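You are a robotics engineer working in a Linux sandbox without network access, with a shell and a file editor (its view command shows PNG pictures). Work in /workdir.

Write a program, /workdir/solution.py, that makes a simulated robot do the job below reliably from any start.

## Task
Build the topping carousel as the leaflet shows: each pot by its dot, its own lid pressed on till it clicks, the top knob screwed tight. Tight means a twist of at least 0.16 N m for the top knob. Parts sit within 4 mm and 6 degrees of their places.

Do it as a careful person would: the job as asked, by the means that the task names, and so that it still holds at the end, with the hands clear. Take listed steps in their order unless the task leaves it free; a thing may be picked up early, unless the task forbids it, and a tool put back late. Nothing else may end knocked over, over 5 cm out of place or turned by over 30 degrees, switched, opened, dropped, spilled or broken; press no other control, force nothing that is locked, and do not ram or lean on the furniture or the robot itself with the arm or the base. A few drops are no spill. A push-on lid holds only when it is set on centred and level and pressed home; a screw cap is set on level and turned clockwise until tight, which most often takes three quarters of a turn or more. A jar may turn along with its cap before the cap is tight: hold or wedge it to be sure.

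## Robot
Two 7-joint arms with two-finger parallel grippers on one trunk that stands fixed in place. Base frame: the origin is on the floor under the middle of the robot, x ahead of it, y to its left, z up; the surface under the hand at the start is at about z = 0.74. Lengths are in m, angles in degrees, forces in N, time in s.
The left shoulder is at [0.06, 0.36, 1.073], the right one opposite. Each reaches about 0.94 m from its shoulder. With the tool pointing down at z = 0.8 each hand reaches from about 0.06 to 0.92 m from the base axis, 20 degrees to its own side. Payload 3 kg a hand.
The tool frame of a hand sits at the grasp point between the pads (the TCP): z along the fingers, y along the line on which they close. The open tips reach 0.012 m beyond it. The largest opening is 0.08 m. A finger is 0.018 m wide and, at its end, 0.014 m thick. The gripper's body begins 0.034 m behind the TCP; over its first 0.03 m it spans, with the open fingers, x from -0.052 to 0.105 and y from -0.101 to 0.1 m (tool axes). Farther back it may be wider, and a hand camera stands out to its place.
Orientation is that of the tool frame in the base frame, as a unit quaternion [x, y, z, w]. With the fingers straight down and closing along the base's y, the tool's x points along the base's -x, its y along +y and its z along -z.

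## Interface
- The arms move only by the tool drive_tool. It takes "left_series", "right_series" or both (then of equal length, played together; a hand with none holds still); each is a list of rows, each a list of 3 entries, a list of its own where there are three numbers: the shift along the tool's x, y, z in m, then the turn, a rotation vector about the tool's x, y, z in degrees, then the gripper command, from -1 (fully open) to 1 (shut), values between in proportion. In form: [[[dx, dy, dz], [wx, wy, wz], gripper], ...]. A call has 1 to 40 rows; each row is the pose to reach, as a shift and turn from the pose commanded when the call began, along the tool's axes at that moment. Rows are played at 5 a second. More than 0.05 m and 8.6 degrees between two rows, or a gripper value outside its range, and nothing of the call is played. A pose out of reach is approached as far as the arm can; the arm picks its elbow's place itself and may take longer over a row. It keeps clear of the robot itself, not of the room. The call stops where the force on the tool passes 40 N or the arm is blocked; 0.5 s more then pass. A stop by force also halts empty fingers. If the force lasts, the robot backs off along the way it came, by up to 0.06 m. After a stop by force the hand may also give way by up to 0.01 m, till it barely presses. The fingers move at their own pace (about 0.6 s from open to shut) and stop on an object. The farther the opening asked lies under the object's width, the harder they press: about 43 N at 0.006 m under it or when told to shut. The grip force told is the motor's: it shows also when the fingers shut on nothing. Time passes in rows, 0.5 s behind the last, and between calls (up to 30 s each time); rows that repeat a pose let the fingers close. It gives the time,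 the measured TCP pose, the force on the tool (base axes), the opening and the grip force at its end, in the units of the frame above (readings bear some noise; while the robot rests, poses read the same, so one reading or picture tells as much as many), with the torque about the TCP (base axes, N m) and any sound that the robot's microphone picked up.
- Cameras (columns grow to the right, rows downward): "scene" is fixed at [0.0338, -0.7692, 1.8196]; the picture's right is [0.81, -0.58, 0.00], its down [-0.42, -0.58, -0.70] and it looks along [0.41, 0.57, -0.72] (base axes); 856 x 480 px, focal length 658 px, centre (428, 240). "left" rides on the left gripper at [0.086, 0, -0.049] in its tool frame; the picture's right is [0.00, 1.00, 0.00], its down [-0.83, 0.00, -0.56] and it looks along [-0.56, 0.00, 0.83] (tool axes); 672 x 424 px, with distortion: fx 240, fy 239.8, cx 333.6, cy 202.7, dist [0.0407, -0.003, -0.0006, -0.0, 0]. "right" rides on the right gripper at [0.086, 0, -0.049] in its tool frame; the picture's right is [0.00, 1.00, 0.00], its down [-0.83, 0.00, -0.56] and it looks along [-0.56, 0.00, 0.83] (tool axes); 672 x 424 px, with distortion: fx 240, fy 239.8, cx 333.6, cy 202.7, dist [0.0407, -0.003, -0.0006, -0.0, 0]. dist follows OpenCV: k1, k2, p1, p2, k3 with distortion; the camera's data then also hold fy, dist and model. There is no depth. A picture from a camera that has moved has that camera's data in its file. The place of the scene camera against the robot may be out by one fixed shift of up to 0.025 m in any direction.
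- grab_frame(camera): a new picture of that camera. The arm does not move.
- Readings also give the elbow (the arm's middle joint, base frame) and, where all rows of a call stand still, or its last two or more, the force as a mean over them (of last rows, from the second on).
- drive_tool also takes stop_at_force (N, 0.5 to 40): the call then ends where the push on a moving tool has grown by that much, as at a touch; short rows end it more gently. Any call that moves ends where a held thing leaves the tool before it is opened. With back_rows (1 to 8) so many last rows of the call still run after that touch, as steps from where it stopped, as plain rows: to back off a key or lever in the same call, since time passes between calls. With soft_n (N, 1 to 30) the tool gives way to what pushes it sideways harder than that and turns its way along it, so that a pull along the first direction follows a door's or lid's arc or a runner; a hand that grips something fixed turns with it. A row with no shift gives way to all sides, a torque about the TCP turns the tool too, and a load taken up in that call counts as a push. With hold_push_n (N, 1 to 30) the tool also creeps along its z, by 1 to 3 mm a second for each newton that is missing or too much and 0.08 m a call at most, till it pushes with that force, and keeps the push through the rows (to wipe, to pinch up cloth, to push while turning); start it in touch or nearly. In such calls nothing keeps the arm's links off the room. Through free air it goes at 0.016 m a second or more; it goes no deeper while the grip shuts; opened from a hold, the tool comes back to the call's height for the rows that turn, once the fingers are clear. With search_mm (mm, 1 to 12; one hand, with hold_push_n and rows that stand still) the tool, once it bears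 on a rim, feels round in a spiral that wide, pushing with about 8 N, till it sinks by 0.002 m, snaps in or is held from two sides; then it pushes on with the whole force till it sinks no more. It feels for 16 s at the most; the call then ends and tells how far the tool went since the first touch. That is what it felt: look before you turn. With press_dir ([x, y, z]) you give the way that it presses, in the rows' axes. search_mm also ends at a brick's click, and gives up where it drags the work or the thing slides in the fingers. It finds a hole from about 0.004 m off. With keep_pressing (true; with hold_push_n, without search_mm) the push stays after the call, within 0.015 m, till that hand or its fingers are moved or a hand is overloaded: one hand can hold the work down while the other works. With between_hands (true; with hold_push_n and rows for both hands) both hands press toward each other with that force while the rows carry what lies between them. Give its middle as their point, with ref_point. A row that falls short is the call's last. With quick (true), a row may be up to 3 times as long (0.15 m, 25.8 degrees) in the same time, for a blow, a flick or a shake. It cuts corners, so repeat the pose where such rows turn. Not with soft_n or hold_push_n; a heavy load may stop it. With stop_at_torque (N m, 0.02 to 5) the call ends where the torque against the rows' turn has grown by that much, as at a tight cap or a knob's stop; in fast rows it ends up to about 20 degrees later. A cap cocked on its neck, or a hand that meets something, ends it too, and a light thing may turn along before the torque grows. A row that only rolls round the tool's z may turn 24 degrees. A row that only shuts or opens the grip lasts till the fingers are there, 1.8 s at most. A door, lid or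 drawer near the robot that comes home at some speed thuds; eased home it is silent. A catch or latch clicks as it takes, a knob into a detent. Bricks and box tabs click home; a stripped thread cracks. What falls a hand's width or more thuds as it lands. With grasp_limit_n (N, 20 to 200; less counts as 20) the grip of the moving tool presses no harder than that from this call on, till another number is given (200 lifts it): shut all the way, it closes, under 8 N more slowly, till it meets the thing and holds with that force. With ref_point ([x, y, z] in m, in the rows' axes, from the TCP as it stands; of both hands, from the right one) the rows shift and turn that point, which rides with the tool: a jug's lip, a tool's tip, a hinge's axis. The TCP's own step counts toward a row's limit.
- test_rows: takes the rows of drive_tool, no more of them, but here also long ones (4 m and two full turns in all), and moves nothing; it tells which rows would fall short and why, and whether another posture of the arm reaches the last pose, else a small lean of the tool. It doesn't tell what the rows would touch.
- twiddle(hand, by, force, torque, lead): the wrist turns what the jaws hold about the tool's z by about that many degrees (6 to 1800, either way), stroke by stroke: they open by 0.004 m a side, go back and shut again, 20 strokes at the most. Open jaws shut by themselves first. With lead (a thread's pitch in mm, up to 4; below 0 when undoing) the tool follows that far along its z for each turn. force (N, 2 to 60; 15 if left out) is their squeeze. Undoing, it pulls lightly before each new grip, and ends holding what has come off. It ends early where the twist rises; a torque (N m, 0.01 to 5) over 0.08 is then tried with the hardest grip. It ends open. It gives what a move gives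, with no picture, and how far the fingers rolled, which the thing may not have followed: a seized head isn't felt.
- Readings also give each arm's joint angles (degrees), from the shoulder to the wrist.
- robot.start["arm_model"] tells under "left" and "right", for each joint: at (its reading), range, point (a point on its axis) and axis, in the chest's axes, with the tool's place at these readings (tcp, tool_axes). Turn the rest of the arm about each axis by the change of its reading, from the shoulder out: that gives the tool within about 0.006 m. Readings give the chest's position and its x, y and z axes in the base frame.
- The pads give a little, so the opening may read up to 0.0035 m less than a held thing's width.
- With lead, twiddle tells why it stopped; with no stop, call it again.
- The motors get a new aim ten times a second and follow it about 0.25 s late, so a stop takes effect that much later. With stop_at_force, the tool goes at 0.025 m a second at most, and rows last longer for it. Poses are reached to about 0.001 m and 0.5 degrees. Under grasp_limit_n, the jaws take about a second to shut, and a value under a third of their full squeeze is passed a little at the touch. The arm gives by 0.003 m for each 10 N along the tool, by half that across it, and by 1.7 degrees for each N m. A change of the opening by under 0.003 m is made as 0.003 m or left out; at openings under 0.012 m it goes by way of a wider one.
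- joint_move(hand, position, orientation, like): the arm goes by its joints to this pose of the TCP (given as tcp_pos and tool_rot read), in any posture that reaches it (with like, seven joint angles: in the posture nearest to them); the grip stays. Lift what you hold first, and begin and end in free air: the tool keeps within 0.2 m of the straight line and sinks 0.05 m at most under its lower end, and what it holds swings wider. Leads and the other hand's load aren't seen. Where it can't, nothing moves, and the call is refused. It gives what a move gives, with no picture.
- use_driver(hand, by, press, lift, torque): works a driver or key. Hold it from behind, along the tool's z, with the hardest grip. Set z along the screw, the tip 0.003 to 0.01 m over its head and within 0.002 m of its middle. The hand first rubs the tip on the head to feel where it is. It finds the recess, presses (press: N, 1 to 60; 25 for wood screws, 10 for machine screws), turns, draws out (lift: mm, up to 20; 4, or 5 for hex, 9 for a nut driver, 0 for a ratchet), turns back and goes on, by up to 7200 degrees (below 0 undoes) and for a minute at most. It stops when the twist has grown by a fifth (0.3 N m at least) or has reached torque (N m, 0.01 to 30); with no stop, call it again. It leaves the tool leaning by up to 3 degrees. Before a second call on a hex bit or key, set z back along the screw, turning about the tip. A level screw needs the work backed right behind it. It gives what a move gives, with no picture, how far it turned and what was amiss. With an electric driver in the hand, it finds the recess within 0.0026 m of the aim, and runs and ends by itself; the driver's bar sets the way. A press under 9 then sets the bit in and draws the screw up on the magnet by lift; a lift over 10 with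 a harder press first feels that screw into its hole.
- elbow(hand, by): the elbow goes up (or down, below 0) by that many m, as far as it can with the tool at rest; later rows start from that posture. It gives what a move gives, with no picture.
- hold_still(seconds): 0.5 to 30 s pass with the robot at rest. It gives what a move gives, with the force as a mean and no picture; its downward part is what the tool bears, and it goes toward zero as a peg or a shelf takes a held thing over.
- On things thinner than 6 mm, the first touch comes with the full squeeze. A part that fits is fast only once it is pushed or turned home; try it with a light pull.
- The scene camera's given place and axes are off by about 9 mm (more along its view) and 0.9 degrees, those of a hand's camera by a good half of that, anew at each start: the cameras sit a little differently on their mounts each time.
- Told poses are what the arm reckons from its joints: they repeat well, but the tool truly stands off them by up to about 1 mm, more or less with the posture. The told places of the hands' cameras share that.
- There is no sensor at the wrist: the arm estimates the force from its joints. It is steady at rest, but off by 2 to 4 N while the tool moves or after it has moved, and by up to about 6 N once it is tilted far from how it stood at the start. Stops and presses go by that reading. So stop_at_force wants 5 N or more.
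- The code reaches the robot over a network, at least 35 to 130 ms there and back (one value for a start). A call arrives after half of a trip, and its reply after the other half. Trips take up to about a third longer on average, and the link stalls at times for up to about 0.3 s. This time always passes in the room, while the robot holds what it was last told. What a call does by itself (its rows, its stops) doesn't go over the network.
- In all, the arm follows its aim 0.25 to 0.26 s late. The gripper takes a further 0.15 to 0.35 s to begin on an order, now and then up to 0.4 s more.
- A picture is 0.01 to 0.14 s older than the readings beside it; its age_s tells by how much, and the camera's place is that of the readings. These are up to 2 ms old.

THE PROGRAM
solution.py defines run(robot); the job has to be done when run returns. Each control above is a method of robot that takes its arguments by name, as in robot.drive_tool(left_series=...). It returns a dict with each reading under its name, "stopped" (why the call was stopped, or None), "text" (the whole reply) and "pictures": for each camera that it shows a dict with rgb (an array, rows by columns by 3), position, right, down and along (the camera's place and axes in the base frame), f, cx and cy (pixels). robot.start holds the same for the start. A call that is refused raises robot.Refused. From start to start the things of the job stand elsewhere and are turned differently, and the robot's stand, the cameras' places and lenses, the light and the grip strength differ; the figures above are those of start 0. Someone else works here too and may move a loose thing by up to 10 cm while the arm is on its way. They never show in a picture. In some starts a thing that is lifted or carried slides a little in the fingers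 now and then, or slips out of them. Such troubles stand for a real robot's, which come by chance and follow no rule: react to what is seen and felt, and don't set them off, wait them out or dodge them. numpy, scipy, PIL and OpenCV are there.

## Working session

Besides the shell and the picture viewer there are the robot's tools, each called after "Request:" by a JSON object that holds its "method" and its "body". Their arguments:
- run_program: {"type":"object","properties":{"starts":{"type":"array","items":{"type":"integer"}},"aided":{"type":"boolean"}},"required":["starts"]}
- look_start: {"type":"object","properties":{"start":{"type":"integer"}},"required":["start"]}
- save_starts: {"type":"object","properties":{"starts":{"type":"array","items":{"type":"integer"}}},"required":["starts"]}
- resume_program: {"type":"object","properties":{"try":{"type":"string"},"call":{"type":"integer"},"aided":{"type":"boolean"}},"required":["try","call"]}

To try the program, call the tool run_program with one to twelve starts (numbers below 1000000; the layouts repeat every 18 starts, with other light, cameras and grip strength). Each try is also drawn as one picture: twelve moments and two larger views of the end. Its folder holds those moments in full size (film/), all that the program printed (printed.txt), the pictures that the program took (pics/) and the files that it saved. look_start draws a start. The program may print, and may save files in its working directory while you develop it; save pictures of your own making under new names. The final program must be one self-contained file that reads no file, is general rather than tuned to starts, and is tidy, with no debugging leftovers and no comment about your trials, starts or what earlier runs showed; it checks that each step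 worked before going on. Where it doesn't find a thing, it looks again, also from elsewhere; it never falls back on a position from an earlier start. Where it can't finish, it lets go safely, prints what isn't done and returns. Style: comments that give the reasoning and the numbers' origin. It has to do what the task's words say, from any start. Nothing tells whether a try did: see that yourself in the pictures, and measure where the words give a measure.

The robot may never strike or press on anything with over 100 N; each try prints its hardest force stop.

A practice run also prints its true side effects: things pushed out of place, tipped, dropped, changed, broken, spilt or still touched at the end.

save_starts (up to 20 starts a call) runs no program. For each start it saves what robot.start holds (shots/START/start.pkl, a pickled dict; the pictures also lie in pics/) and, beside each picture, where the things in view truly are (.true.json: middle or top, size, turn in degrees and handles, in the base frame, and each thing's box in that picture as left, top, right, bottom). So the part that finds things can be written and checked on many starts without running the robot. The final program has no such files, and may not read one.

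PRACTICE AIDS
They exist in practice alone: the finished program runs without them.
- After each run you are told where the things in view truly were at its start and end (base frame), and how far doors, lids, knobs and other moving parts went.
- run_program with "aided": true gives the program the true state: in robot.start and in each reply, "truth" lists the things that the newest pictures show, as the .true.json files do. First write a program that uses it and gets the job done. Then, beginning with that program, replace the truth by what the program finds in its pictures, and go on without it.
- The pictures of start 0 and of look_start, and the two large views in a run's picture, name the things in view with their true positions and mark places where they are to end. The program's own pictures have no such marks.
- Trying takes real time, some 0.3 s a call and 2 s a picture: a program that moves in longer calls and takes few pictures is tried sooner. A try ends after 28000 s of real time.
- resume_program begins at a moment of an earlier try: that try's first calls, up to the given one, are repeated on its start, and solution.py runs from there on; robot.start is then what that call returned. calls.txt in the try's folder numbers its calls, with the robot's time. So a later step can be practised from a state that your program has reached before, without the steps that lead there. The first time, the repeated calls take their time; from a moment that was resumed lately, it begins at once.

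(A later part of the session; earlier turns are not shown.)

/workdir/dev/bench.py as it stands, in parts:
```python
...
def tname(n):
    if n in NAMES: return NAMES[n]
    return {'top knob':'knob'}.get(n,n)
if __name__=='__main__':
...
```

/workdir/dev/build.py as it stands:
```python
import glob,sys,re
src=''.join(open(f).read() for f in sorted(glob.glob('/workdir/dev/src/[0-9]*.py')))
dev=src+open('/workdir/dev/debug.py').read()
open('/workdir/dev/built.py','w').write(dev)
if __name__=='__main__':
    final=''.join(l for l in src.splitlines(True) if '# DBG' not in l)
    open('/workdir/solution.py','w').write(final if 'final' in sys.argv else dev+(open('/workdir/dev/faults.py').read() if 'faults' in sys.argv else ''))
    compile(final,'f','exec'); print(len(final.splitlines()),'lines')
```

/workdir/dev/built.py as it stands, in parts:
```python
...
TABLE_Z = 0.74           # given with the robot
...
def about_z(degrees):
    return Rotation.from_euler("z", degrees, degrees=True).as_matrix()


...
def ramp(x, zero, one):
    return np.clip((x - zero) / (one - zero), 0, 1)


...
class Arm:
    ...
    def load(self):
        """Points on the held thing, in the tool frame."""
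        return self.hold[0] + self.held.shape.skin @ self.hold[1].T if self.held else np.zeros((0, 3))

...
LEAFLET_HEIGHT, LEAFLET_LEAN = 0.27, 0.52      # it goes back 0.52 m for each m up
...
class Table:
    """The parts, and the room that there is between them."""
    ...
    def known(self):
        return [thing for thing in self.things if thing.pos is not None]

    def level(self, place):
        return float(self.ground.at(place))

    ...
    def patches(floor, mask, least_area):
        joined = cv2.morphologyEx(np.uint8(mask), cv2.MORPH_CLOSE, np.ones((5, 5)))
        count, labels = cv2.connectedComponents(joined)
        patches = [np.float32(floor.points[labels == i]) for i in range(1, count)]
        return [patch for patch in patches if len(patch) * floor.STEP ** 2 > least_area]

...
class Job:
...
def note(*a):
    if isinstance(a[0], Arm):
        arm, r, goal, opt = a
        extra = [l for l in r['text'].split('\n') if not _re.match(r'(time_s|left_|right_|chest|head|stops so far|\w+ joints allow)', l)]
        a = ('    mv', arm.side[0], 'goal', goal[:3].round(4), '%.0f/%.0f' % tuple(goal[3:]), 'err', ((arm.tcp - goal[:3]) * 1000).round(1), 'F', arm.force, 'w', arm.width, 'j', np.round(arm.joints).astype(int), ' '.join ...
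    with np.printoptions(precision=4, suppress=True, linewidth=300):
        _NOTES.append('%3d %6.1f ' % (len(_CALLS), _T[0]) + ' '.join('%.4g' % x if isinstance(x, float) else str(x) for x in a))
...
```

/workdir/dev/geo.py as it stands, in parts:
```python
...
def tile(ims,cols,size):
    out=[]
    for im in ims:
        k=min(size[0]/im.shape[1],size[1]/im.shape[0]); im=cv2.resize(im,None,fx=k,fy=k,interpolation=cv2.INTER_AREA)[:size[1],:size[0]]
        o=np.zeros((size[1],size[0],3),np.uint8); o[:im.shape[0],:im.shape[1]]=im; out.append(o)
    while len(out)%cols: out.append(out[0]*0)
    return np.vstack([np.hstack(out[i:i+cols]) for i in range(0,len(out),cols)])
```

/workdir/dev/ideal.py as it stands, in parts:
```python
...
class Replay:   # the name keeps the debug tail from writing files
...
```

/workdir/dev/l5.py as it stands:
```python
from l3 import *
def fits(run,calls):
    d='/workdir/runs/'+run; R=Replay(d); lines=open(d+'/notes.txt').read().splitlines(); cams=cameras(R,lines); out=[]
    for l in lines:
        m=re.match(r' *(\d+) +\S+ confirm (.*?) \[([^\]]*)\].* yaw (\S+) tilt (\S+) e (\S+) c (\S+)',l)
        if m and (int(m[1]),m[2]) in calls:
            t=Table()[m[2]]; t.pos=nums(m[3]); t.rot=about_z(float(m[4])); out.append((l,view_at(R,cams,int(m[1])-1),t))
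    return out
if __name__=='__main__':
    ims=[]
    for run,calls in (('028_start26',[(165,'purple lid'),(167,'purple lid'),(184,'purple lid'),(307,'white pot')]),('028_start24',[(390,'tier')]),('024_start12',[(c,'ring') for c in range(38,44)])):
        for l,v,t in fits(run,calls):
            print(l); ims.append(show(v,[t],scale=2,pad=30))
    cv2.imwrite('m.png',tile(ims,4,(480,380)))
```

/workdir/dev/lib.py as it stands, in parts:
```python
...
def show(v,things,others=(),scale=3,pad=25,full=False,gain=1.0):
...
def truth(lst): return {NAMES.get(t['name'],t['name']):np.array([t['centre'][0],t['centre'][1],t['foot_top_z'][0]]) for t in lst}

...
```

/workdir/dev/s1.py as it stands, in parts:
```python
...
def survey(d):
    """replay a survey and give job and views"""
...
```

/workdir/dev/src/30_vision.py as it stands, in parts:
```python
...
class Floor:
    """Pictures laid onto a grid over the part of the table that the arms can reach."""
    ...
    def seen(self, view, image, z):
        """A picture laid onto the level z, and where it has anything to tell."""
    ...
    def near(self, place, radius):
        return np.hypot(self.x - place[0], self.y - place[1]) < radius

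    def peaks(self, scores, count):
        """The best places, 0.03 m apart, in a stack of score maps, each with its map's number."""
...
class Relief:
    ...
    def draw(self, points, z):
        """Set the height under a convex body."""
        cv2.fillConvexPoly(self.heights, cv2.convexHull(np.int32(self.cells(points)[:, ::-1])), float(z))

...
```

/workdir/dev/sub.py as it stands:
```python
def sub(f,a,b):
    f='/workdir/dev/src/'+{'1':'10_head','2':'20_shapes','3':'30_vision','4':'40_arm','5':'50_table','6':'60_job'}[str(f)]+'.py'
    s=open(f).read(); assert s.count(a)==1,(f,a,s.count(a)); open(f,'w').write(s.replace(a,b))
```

```bash
cd /workdir/dev; grep "room\|green lid" ../runs/028_start25/notes.txt | grep -v trial | head -20 | cut -c1-200; cat s1.py; cat > /tmp/v.py <<'E'
from l5 import *
ims=[]
for run,calls in (('028_start25',[(200,'green lid'),(202,'green lid')]),('028_start26',[(286,'green lid'),(288,'green lid')])):
    for l,v,t in fits(run,calls):
        print(l); ims.append(show(v,[t],scale=2,pad=50))
cv2.imwrite('m.png',tile(ims,4,(480,380)))
E
PYTHONPATH=. python3 /tmp/v.py
```

```text
 36   73.7 room -0.318 0.954 1.0004 [array([ 0.637, -0.011,  0.393,  0.336]), array([0.646, 0.638, 0.312, 0.332])]
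 36   73.7 found green lid [ 0.7621 -0.1852  0.7406] 2.051e-16 0.6166
196  461.6 ===== green lid 
196  461.6 grip green lid None
196  461.6 grip green lid (0.3, 'right', -20.0, 0.0, 0.0, -20.0)
196  461.6 grip green lid (0.85, 'left', -160.0, 0.0, 0.0, -160.0)
196  461.6 grip green lid (0.3, 'right', -10.0, 0.0, 0.0, -10.0)
200  475.1 confirm green lid [ 0.7618 -0.1852  0.743 ] [ 0.4 -0.1 -1. ] yaw 0.0 tilt 0.0 e 0.46 c 0.88
200  475.1 face green lid eye 0.84 match 0.28
202  478.4 confirm green lid [ 0.7611 -0.1849  0.7434] [-0.7  0.3 -0.6] yaw 0.0 tilt 0.0 e 0.29 c 0.88
209  494.6 confirm green lid [0.3811 0.0781 0.7377] [ 1.3 -1.5 -2.3] yaw 0.3 tilt 0.0 e 0.72 c 0.88
209  494.6 ===== green lid 
209  494.6 grip green lid (1.13, 'left', -160.0, 0.0, 0.0, -160.0)
214  510.3 confirm green lid [0.3793 0.0785 0.7384] [-1.8  0.4 -1.6] yaw 0.3 tilt 0.0 e 0.69 c 0.63
214  510.3 face green lid eye 0.84 match -0.15
216  513.6 confirm green lid [0.3789 0.078  0.7388] [-0.4 -0.4 -1.2] yaw 0.3 tilt 0.0 e 0.65 c 0.88
220  524.3 in hand green lid [-0.3 -0.2 -0.2] lean 0.6 e 0.44
247  564.7 TROUBLE green lid it did not go into its seat
253  579.5 confirm green lid [0.378  0.0782 0.7385] [ 0.3  0.1 -1.5] yaw 0.5 tilt 0.0 e 0.69 c 0.65
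262  601.1 ===== green lid 
from lib import *
def survey(d):
    """replay a survey and give job and views"""
    R=Replay(d); built._NOTES.clear(); job=Job(R); got={}
    orig=Table.read_room
    def rr(self,views): got['views']=views; return orig(self,views)
    Table.read_room=rr
    try: job.survey()
    finally: Table.read_room=orig
    return job,got['views']
if __name__=='__main__':
    job,views=survey('/workdir/runs/018_start15')
    ring=job.table['ring'].put(np.array([0.816,0.575,0.744]),np.eye(3))
    ims=[]
    for v in views[7:]:
        if len(ring.outline(v)[0])>8:
            im=show(v,[ring],scale=3,pad=25); ims.append(im)
            uv=v.project(ring.to_base([[0.015,0,0.012],[0,0.04,0],[-0.04,0,0],[0,-0.04,0]])); v.paint('black')
            print([np.round(View.sample(c,uv),2) for c in v.paints['hsv'][1:]], evidence([v],ring))
    cv2.imwrite('/workdir/dev/m.png',tile(ims,4) if False else np.hstack([cv2.resize(i,(240,240)) for i in ims]))Traceback (most recent call last):
  File "/tmp/v.py", line 1, in <module>
    from l5 import *
  File "/workdir/dev/l5.py", line 1, in <module>
    from l3 import *
  File "/workdir/dev/l3.py", line 1, in <module>
    from lib import *
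  File "/workdir/dev/lib.py", line 4, in <module>
    from built import *
  File "/workdir/dev/built.py", line 19, in <module>
    import cv2
ModuleNotFoundError: No module named 'cv2'
```

View /workdir/dev/m.png

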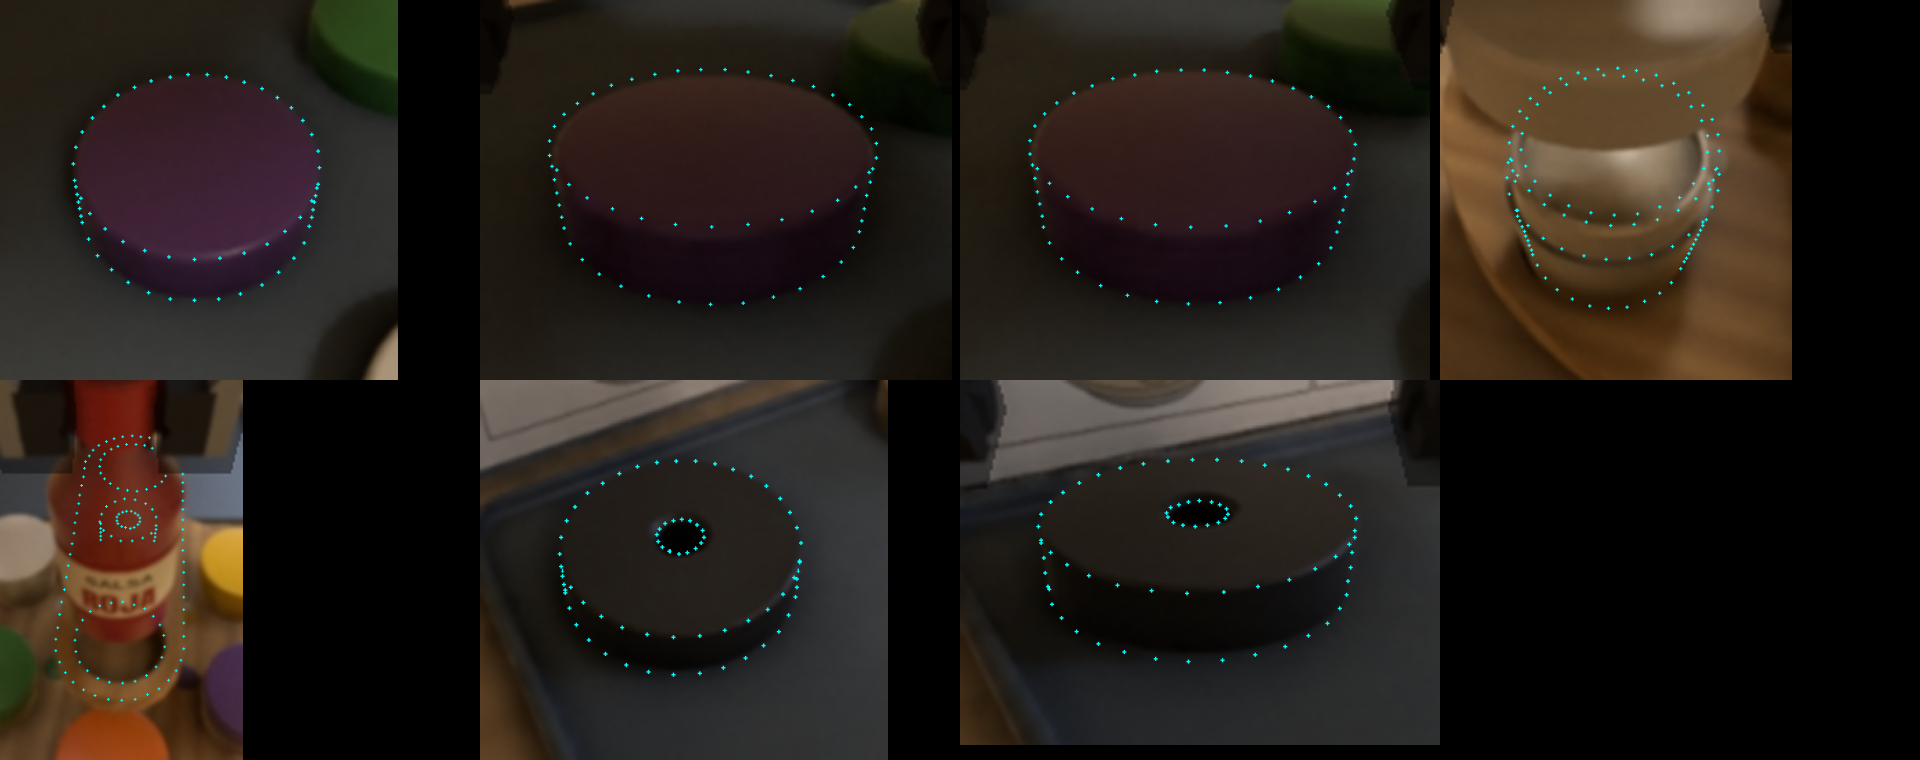

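```bash
cd /workdir/runs; for d in 02[0-8]_*; do [ -f $d/notes.txt ] && echo $d $(grep -h " room \| leaflet " $d/notes.txt | cut -c11- | sed 's/array//g' | tr -d '()'); done | cut -c1-200; sed -n '/def read_room/,/def patches/p' ../dev/src/50_table.py | head -3
```

```text
020_start1 leaflet 0.88 [0.308 0.768] room -0.37 0.926 1.0404 [[ 0.694, -0.038, 0.336, 0.332], [0.694, 0.588, 0.316, 0.332]]
020_start2 leaflet 0.84 [0.164 0.624] room -0.514 0.774 1.0004 [[ 0.646, -0.188, 0.332, 0.332], [0.644, 0.436, 0.308, 0.328]]
020_start3 leaflet 0.84 [0.184 0.656] room -0.514 0.774 1.0004 [[ 0.642, -0.188, 0.332, 0.332], [0.644, 0.436, 0.308, 0.328]]
020_start4 leaflet 0.836 [0.068 0.544] room -0.614 0.678 0.9964 [[0.631, 0.319, 0.334, 0.314], [ 0.642, -0.286, 0.332, 0.336]]
020_start6 leaflet 0.884 [0.324 0.784] room -0.37 0.926 1.0444 [[0.688, 0.588, 0.312, 0.334], [ 0.694, -0.034, 0.328, 0.332]]
020_start7 leaflet 0.836 [0.336 0.8 ] room -0.318 0.966 0.9964 [[0.636, 0.02 , 0.332, 0.328], [0.646, 0.636, 0.308, 0.332]]
021_start0 leaflet 0.824 [0.18 0.636] room -0.514 0.782 0.9844 [[ 0.644, -0.19 , 0.336, 0.336], [0.644, 0.434, 0.312, 0.328]]
021_start1 leaflet 0.884 [0.308 0.768] room -0.366 0.926 1.0444 [[ 0.694, -0.038, 0.336, 0.332], [0.694, 0.588, 0.316, 0.332]]
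021_start13 leaflet 0.872 [0.216 0.672] room -0.458 0.826 1.0324 [[ 0.694, -0.138, 0.332, 0.336], [0.696, 0.486, 0.312, 0.336]]
021_start3 leaflet 0.84 [0.188 0.656] room -0.514 0.778 1.0004 [[ 0.642, -0.188, 0.332, 0.332], [0.644, 0.436, 0.328, 0.308]]
021_start7 leaflet 0.824 [0.336 0.796] room -0.322 0.966 0.9844 [[0.636, 0.02 , 0.332, 0.328], [0.646, 0.636, 0.308, 0.332]]
021_start8 leaflet 0.892 [0.268 0.732] room -0.366 0.926 1.0524 [[ 0.694, -0.036, 0.332, 0.332], [0.696, 0.588, 0.336, 0.316]]
023_start0 leaflet 0.824 [0.18 0.636] room -0.514 0.778 0.9844 [[ 0.644, -0.19 , 0.336, 0.336], [0.644, 0.434, 0.312, 0.328]]
023_start2 leaflet 0.84 [0.164 0.624] room -0.514 0.774 1.0004 [[ 0.646, -0.188, 0.332, 0.332], [0.644, 0.436, 0.308, 0.328]]
023_start4 leaflet 0.836 [0.068 0.544] room -0.614 0.678 0.9964 [[0.631, 0.319, 0.334, 0.314], [ 0.644, -0.288, 0.332, 0.328]]
023_start6 leaflet 0.884 [0.324 0.784] room -0.37 0.926 1.0444 [[0.688, 0.588, 0.312, 0.334], [ 0.694, -0.034, 0.328, 0.332]]
024_start10 leaflet 0.888 [0.308 0.772] room -0.366 0.926 1.0484 [[0.694, 0.574, 0.312, 0.332], [ 0.702, -0.034, 0.336, 0.332]]
024_start11 leaflet 0.84 [0.232 0.692] room -0.462 0.826 1.0004 [[ 0.644, -0.136, 0.332, 0.336], [0.646, 0.488, 0.308, 0.332]]
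024_start12 leaflet 0.816 [0.2 0.648] room -0.462 0.826 0.97639996 [[ 0.638, -0.136, 0.34 , 0.332], [0.646, 0.486, 0.312, 0.332]]
024_start14 leaflet 0.82 [0.264 0.72 ] room -0.414 0.874 0.98039997 [[ 0.646, -0.088, 0.332, 0.332], [0.646, 0.538, 0.312, 0.332]]
024_start15 leaflet 0.888 [0.172 0.636] room -0.466 0.826 1.0484 [[0.686, 0.474, 0.315, 0.332], [ 0.694, -0.138, 0.324, 0.328]]
024_start9 leaflet 0.836 [0.284 0.752] room -0.414 0.878 0.9964 [[ 0.644, -0.088, 0.336, 0.332], [0.646, 0.558, 0.352, 0.332]]
027_start18 leaflet 0.836 [0.16 0.636] room -0.514 0.778 0.9964 [[ 0.644, -0.186, 0.328, 0.328], [0.644, 0.436, 0.308, 0.328]]
027_start19 leaflet 0.868 [0.308 0.768] room -0.366 0.934 1.0284 [[ 0.694, -0.034, 0.328, 0.324], [0.694, 0.588, 0.308, 0.332]]
027_start20 leaflet 0.84 [0.164 0.628] room -0.514 0.774 1.0004 [[ 0.642, -0.188, 0.332, 0.332], [0.644, 0.436, 0.308, 0.328]]
027_start21 leaflet 0.836 [0.192 0.652] room -0.51 0.774 0.9964 [[ 0.646, -0.188, 0.332, 0.332], [0.644, 0.436, 0.328, 0.308]]
027_start22 leaflet 0.836 [0.076 0.544] room -0.61 0.678 0.9964 [[0.631, 0.318, 0.334, 0.314], [ 0.642, -0.288, 0.332, 0.332]]
027_start23 leaflet 0.828 [0.364 0.82 ] room -0.322 0.974 0.9884 [[0.646, 0.012, 0.332, 0.332], [0.646, 0.638, 0.312, 0.332]]
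028_start19 leaflet 0.868 [0.308 0.768] room -0.37 0.934 1.0284 [[ 0.694, -0.034, 0.324, 0.328], [0.694, 0.588, 0.308, 0.332]]
028_start24 leaflet 0.884 [0.324 0.788] room -0.366 0.926 1.0444 [[ 0.694, -0.036, 0.332, 0.332], [0.688, 0.588, 0.311, 0.331]]
028_start25 leaflet 0.84 [0.336 0.8 ] room -0.318 0.954 1.0004 [[ 0.637, -0.011, 0.393, 0.336], [0.646, 0.638, 0.312, 0.332]]
028_start26 leaflet 0.892 [0.272 0.732] room -0.37 0.922 1.0524 [[ 0.694, -0.038, 0.328, 0.332]]
028_start27 leaflet 0.84 [0.292 0.756] room -0.414 0.874 1.0004 [[ 0.642, -0.088, 0.332, 0.332], [0.644, 0.548, 0.332, 0.328]]
028_start28 leaflet 0.888 [0.308 0.772] room -0.37 0.926 1.0484 [[0.694, 0.576, 0.316, 0.332], [ 0.702, -0.033, 0.333, 0.331]]
    def read_room(self, views):
        """Find the table's ends, the trays and the leaflet."""
        floor = Floor(views)
```

```bash
cd /workdir/dev; cat > r1.py <<'E'
from s1 import *
def maps(d):
    f='/tmp/room_'+os.path.basename(d)+'.pkl'
    if os.path.exists(f): return pickle.load(open(f,'rb'))
    class Done(Exception): pass
    got={}
    def rr(self,views): got['t'],got['v']=self,views; raise Done
    orig=Table.read_room; Table.read_room=rr
    try: Job(Replay(d)).survey()
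    except Done: pass
    finally: Table.read_room=orig
    floor=Floor(got['v']); laid=[floor.seen(v,np.log(v.image*v.camera.gain+1),TABLE_Z) for v in got['v']]
    out=dict(laid=[(np.float16(s),np.float16(w)) for s,w in laid],foot=got['t']['foot'].pos,tt=got['t']['turntable'].pos)
    pickle.dump(out,open(f,'wb')); return out
if __name__=='__main__':
    rows=[]
    for r in sys.argv[1:]:
        laid=[(np.float32(s),np.float32(w)) for s,w in maps('/workdir/runs/'+r)['laid']]
        W=sum(w for _,w in laid)+0.1
        mean=sum(s*w[...,None] for s,w in laid)/W[...,None]
        cool=(sum((s[...,2]-s[...,0])*w for s,w in laid)-0.1)/W
        a=np.clip(np.exp(mean)*1.2,0,255).astype(np.uint8)[...,::-1]
        b=cv2.applyColorMap(np.clip((cool+0.8)*200,0,255).astype(np.uint8),cv2.COLORMAP_JET); b[cool>-0.12]=b[cool>-0.12]//2
        rows.append(np.hstack([a[::-1,::-1],b[::-1,::-1]]))
    cv2.imwrite('m.png',cv2.resize(np.vstack(rows),None,fx=1.5,fy=1.5))
E
python3 r1.py 024_start9 028_start25 028_start26 028_start27
```

```text
(no output)
```

View /workdir/dev/m.png

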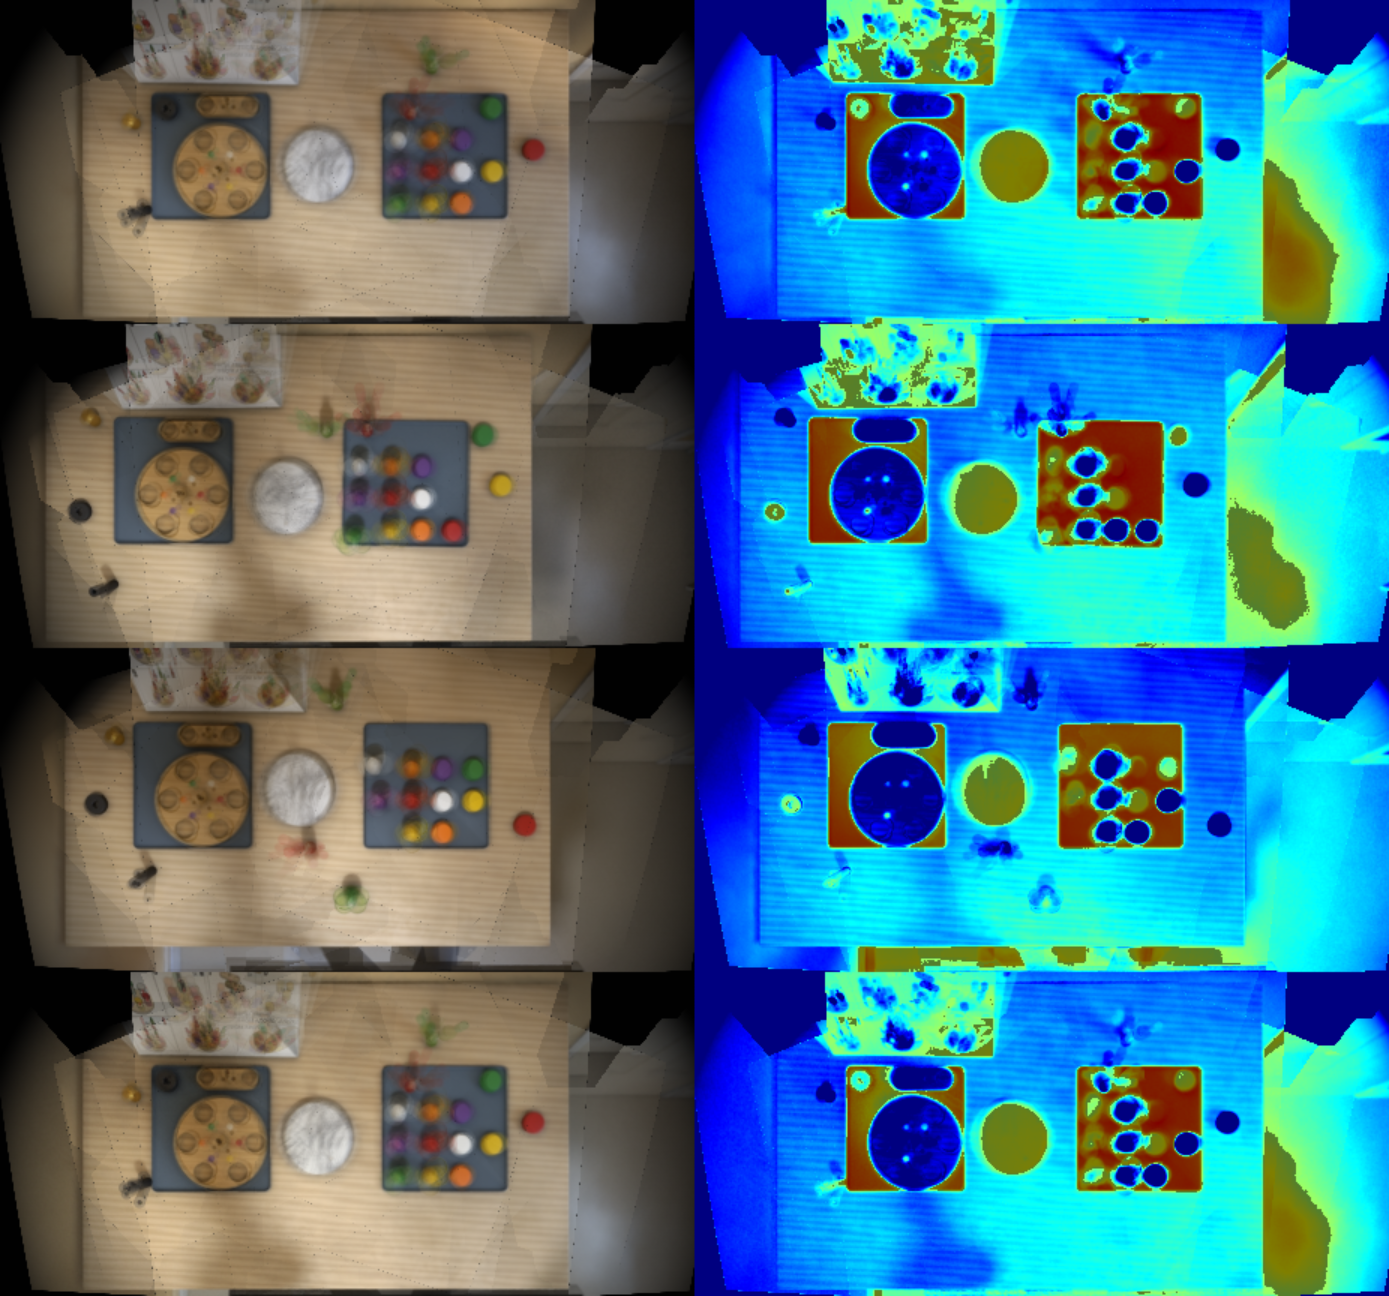

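```bash
cd /workdir/dev; cat > /tmp/e5.py <<'E'
import sys; sys.path.insert(0,'/workdir/dev')
from sub import sub
sub(3,'''    def smooth(self, values, radius, half_length=0.0, yaw=0.0):
        """The mean over a disc, or over a bar with round ends."""
        line = np.arange(-int((radius + half_length) / self.STEP), 1) * self.STEP
        x, y = np.meshgrid(*[np.r_[line, -line[-2::-1]]] * 2, indexing="ij")
        along, across = np.tensordot(about_z(-yaw)[:2, :2], [x, y], 1)
        kernel = np.hypot(np.maximum(abs(along) - half_length, 0), across) <= radius
        return cv2.filter2D(values, -1, (kernel / kernel.sum()).astype(np.float32))
''','''    def stencil(self, reach, yaw):
        """For the cells round a middle one, how far they lie from it along and across a yaw."""
        line = np.arange(-int(reach / self.STEP), int(reach / self.STEP) + 1) * self.STEP
        return abs(np.tensordot(about_z(-yaw)[:2, :2], np.meshgrid(line, line, indexing="ij"), 1))

    def smooth(self, values, radius, half_length=0.0, yaw=0.0):
        """The mean over a disc, or over a bar with round ends."""
        along, across = self.stencil(radius + half_length, yaw)
        kernel = np.hypot(np.maximum(along - half_length, 0), across) <= radius
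        return cv2.filter2D(values, -1, np.float32(kernel / kernel.sum()))

    def framed(self, values, size, yaw):
        """By how much the values just inside a rectangle's border pass those just outside it."""
        along, across = self.stencil(0.65 * max(size), yaw)
        out = np.maximum(along - size[0] / 2, across - size[1] / 2) / 0.006
        kernel = -out * np.exp(-out ** 2 / 2)
        return cv2.filter2D(values, -1, np.float32(kernel / kernel[kernel > 0].sum()))
''')
sub(3,'''    def peaks(self, scores, count):
        """The best places, 0.03 m apart, in a stack of score maps, each with its map's number."""
        score, found = np.max(scores, 0), []
        while len(found) < count and score.max() > 0.05:
''','''    def peaks(self, scores, count, spacing=0.03, least=0.05):
        """The best places in a stack of score maps, each with its map's number."""
        score, found = np.max(scores, 0), []
        while len(found) < count and score.max() > least:
''')
sub(3,'''score[self.near(self.points[best], 0.03)] = 0''','''score[self.near(self.points[best], spacing)] = 0''')
sub(5,'''        back = self["turntable"].pos[0] + 0.215            # the turntable lies on a tray
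        slate = (cool > -0.12) & top & (floor.x < back) & ~floor.near(self["foot"].pos, 0.11)
        trays = [cv2.minAreaRect(patch) for patch in self.patches(floor, slate, 0.012)]
        trays = [tray for tray in trays if min(tray[1]) > 0.25]    # both are about 0.32 m square
        for middle, size, angle in trays:
''','''        slate = np.float32(ramp(cool, -0.25, 0.05) * top)
        forms = list(itertools.product(TRAY_SIZES, range(-8, 9)))
        scores = [floor.framed(slate, size, yaw) for size, yaw in forms]
        trays = [(middle, *forms[layer]) for middle, layer in floor.peaks(scores, 2, spacing=0.33, least=0.3)]
        note("trays", [(np.round(t[0], 3), *t[1:], round(float(np.max(scores, 0)[floor.near(t[0], 0.003)].max()), 2)) for t in trays])  # DBG
        for middle, size, yaw in trays:
''')
sub(5,'''relief.draw(cv2.boxPoints((middle, np.add(size, more), angle)), z)''','''relief.draw(cv2.boxPoints((middle, np.add(size, more), yaw)), z)''')
sub(5,'''        back = max((cv2.boxPoints(tray)[:, 0].max() for tray in trays), default=back)
''','''        back = max((cv2.boxPoints(tray)[:, 0].max() for tray in trays), default=self["foot"].pos[0] + 0.15)
''')
sub(5,'''LEAFLET_HEIGHT, LEAFLET_LEAN''','''TRAY_SIZES = (0.332, 0.332), (0.332, 0.312)
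LEAFLET_HEIGHT, LEAFLET_LEAN''')
sub(5,'''        note("room", self.right_end, self.left_end, self.far_end, [np.round(tray[0] + tray[1], 3) for tray in trays])  # DBG''','''        note("room", self.right_end, self.left_end, self.far_end)  # DBG''')
# one threshold for "it is there"
sub(3,'''TABLE_TINT =''','''SEEN = 0.25              # edges match by 0.3 to 0.9 on a part, and by less than this beside it
TABLE_TINT =''')
sub(5,'''if edges > (0.22 if colour > 0.3 else 0.4):''','''if edges > SEEN + 0.1 * (colour < 0.3):''')
sub(5,'''self.known())) < 0.22:''','''self.known())) < SEEN:''')
sub(5,'''if edges > 0.22 and colour > 0.3:''','''if edges > SEEN and colour > 0.3:''')
sub(5,'''if edges > 0.22 and colour > 0.25 and''','''if edges > SEEN and colour > 0.25 and''')
sub(6,'''if edges < 0.22 or''','''if edges < SEEN or''')
E
python3 /tmp/e5.py; python3 build.py; cat > s4.py <<'E'
"""Replay the surveys and compare with the truth."""
from s1 import *
for r in sys.argv[1:]:
    d='/workdir/runs/'+r
    try: job,views=survey(d)
    except Exception as e: print(r,'FAILED',repr(e)); continue
    n=int(r.split('start')[1]); tr={}
    for c in [Replay(d).start]+[c[2] for c in Replay(d).calls[:38]]:
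        tr.update({ {'top knob':'knob'}.get(k,k):v for k,v in truth(c.get('truth') or []).items()})
    err={t.name:np.linalg.norm(t.pos-tr[t.name])*1000 for t in job.table.known() if t.name in tr}
    lev=[t.name for t in job.table.known() if t.name in tr and abs(job.table.level(t.pos)-tr[t.name][2])>0.002]
    sc=sorted((float(l.split()[-1]),' '.join(l.split()[3:5])) for l in built._NOTES if ' found ' in l)[:2]
    print(r,'missing',[t.name for t in job.table.things if t.pos is None],'n',len(err),'worst',err and max((round(float(v),1),k) for k,v in err.items()),'level',lev,sc)
    print('     ',*[l[11:].replace('array','') for l in built._NOTES if ' trays ' in l or ' leaflet ' in l],flush=True)
E
cd ../runs; A=$(ls -d 024_* 027_* 028_* 023_*); cd ../dev; set -- $A; (python3 s4.py ${@:1:11} > /tmp/a1 2>&1 &  python3 s4.py ${@:12} > /tmp/a2 2>&1; wait); cat /tmp/a1 /tmp/a2 | cut -c1-200
```

```text
1851 lines
023_start0 missing [] n 16 worst (2.7, 'red lid') level [] [(0.4904, 'red bottle'), (0.5056, 'green bottle')]
      trays [(([ 0.644, -0.19 ]), (0.332, 0.332), 1, 0.74), (([0.644, 0.434]), (0.332, 0.312), 0, 0.72)] leaflet 0.832 [0.18 0.64]
023_start2 missing [] n 16 worst (3.2, 'red lid') level [] [(0.3714, 'turntable [0.5966'), (0.4781, 'red bottle')]
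      trays [(([ 0.644, -0.186]), (0.332, 0.332), 1, 0.83), (([0.644, 0.434]), (0.332, 0.312), 0, 0.72)] leaflet 0.84 [0.164 0.624]
023_start4 missing [] n 16 worst (1.3, 'spacer') level [] [(0.4176, 'foot ['), (0.4943, 'turntable [0.5973')]
      trays [(([ 0.644, -0.286]), (0.332, 0.332), 0, 0.82), (([0.632, 0.318]), (0.332, 0.312), 3, 0.67)] leaflet 0.836 [0.068 0.544]
023_start6 missing [] n 16 worst (2.3, 'red bottle') level [] [(0.4755, 'green bottle'), (0.5675, 'foot [0.6684')]
      trays [(([ 0.696, -0.034]), (0.332, 0.332), 0, 0.71), (([0.688, 0.586]), (0.332, 0.312), -2, 0.64)] leaflet 0.884 [0.324 0.784]
024_start10 missing [] n 16 worst (1.9, 'yellow pot') level [] [(0.5247, 'turntable [0.6556'), (0.6299, 'green bottle')]
      trays [(([ 0.7  , -0.034]), (0.332, 0.332), 1, 0.79), (([0.692, 0.574]), (0.332, 0.312), 0, 0.66)] leaflet 0.888 [0.308 0.772]
024_start11 missing [] n 16 worst (2.1, 'green pot') level [] [(0.4982, 'turntable [0.6117'), (0.5647, 'green bottle')]
      trays [(([ 0.644, -0.134]), (0.332, 0.332), -1, 0.77), (([0.644, 0.486]), (0.332, 0.312), 0, 0.67)] leaflet 0.84 [0.232 0.692]
024_start12 missing [] n 16 worst (2.5, 'green lid') level [] [(0.4935, 'foot [0.5927'), (0.5241, 'green bottle')]
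      trays [(([ 0.644, -0.138]), (0.332, 0.332), -1, 0.78), (([0.644, 0.486]), (0.332, 0.312), 0, 0.69)] leaflet 0.832 [0.2   0.656]
024_start14 missing [] n 16 worst (1.6, 'spacer') level [] [(0.5005, 'green bottle'), (0.5134, 'red bottle')]
      trays [(([ 0.648, -0.086]), (0.332, 0.332), 1, 0.75), (([0.644, 0.538]), (0.332, 0.312), 0, 0.68)] leaflet 0.836 [0.26  0.728]
024_start15 missing [] n 16 worst (2.2, 'red bottle') level [] [(0.4487, 'turntable [0.6483'), (0.4947, 'red bottle')]
      trays [(([ 0.696, -0.138]), (0.332, 0.332), 0, 0.86), (([0.684, 0.474]), (0.332, 0.312), -5, 0.68)] leaflet 0.888 [0.172 0.636]
024_start9 missing [] n 16 worst (1.2, 'red lid') level [] [(0.398, 'turntable [0.6043'), (0.5066, 'green bottle')]
      trays [(([ 0.644, -0.086]), (0.332, 0.332), 0, 0.8), (([0.644, 0.538]), (0.332, 0.312), 0, 0.67)] leaflet 0.836 [0.284 0.752]
027_start18 missing [] n 16 worst (2.8, 'green lid') level [] [(0.4737, 'green bottle'), (0.4789, 'red bottle')]
      trays [(([ 0.644, -0.186]), (0.332, 0.332), 0, 0.82), (([0.644, 0.434]), (0.332, 0.312), 0, 0.62)] leaflet 0.836 [0.16  0.636]
027_start19 missing [] n 16 worst (2.5, 'green bottle') level [] [(0.5238, 'green bottle'), (0.596, 'red bottle')]
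      trays [(([0.692, 0.586]), (0.332, 0.312), 0, 0.63), (([ 0.692, -0.034]), (0.332, 0.332), 0, 0.63)] leaflet 0.864 [0.312 0.764]
027_start20 missing [] n 17 worst (2.7, 'green pot') level [] [(0.4848, 'red bottle'), (0.4879, 'green bottle')]
      trays [(([ 0.644, -0.19 ]), (0.332, 0.332), 0, 0.83), (([0.644, 0.434]), (0.332, 0.312), 0, 0.73)] leaflet 0.84 [0.164 0.628]
027_start21 missing [] n 17 worst (1.9, 'spacer') level [] [(0.4787, 'green bottle'), (0.5448, 'knob [0.697')]
      trays [(([ 0.644, -0.186]), (0.332, 0.332), 0, 0.78), (([0.644, 0.434]), (0.332, 0.312), 0, 0.7)] leaflet 0.836 [0.192 0.652]
027_start22 missing [] n 16 worst (3.0, 'green lid') level [] [(0.4738, 'foot ['), (0.5331, 'green bottle')]
      trays [(([ 0.644, -0.286]), (0.332, 0.332), 1, 0.83), (([0.632, 0.318]), (0.332, 0.312), 3, 0.68)] leaflet 0.836 [0.076 0.544]
027_start23 missing [] n 16 worst (2.0, 'purple pot') level [] [(0.3049, 'turntable [0.592'), (0.4351, 'foot [0.6105')]
      trays [(([0.644, 0.014]), (0.332, 0.332), 1, 0.82), (([0.644, 0.638]), (0.332, 0.312), 0, 0.67)] leaflet 0.832 [0.364 0.82 ]
028_start19 missing [] n 16 worst (2.6, 'green lid') level [] [(0.5037, 'green bottle'), (0.5915, 'red bottle')]
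      trays [(([0.692, 0.586]), (0.332, 0.312), 0, 0.64), (([ 0.692, -0.034]), (0.332, 0.332), 0, 0.63)] leaflet 0.864 [0.312 0.764]
028_start24 missing [] n 16 worst (1.9, 'green lid') level [] [(0.4885, 'green bottle'), (0.5509, 'knob [0.7062')]
      trays [(([ 0.692, -0.034]), (0.332, 0.332), 1, 0.72), (([0.688, 0.586]), (0.332, 0.312), -2, 0.64)] leaflet 0.884 [0.324 0.788]
028_start25 missing [] n 16 worst (2.0, 'spacer') level [] [(0.4175, 'turntable [0.609'), (0.5287, 'green bottle')]
      trays [(([0.636, 0.018]), (0.332, 0.332), -1, 0.74), (([0.644, 0.638]), (0.332, 0.312), 0, 0.7)] leaflet 0.84 [0.336 0.8  ]
028_start26 missing [] n 16 worst (2.1, 'red bottle') level [] [(0.4684, 'green bottle'), (0.5296, 'red bottle')]
      trays [(([ 0.692, -0.038]), (0.332, 0.332), 0, 0.78), (([0.696, 0.586]), (0.332, 0.312), 0, 0.67)] leaflet 0.892 [0.272 0.732]
028_start27 missing [] n 16 worst (1.4, 'red bottle') level [] [(0.4498, 'turntable [0.6051'), (0.5297, 'green bottle')]
      trays [(([ 0.644, -0.086]), (0.332, 0.332), 0, 0.83), (([0.644, 0.538]), (0.332, 0.312), 0, 0.68)] leaflet 0.84 [0.292 0.756]
028_start28 missing [] n 16 worst (3.0, 'red lid') level [] [(0.5876, 'foot [0.6438'), (0.6061, 'turntable [0.6505')]
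      trays [(([ 0.7  , -0.034]), (0.332, 0.332), 1, 0.82), (([0.692, 0.574]), (0.332, 0.312), 0, 0.64)] leaflet 0.888 [0.308 0.772]
```

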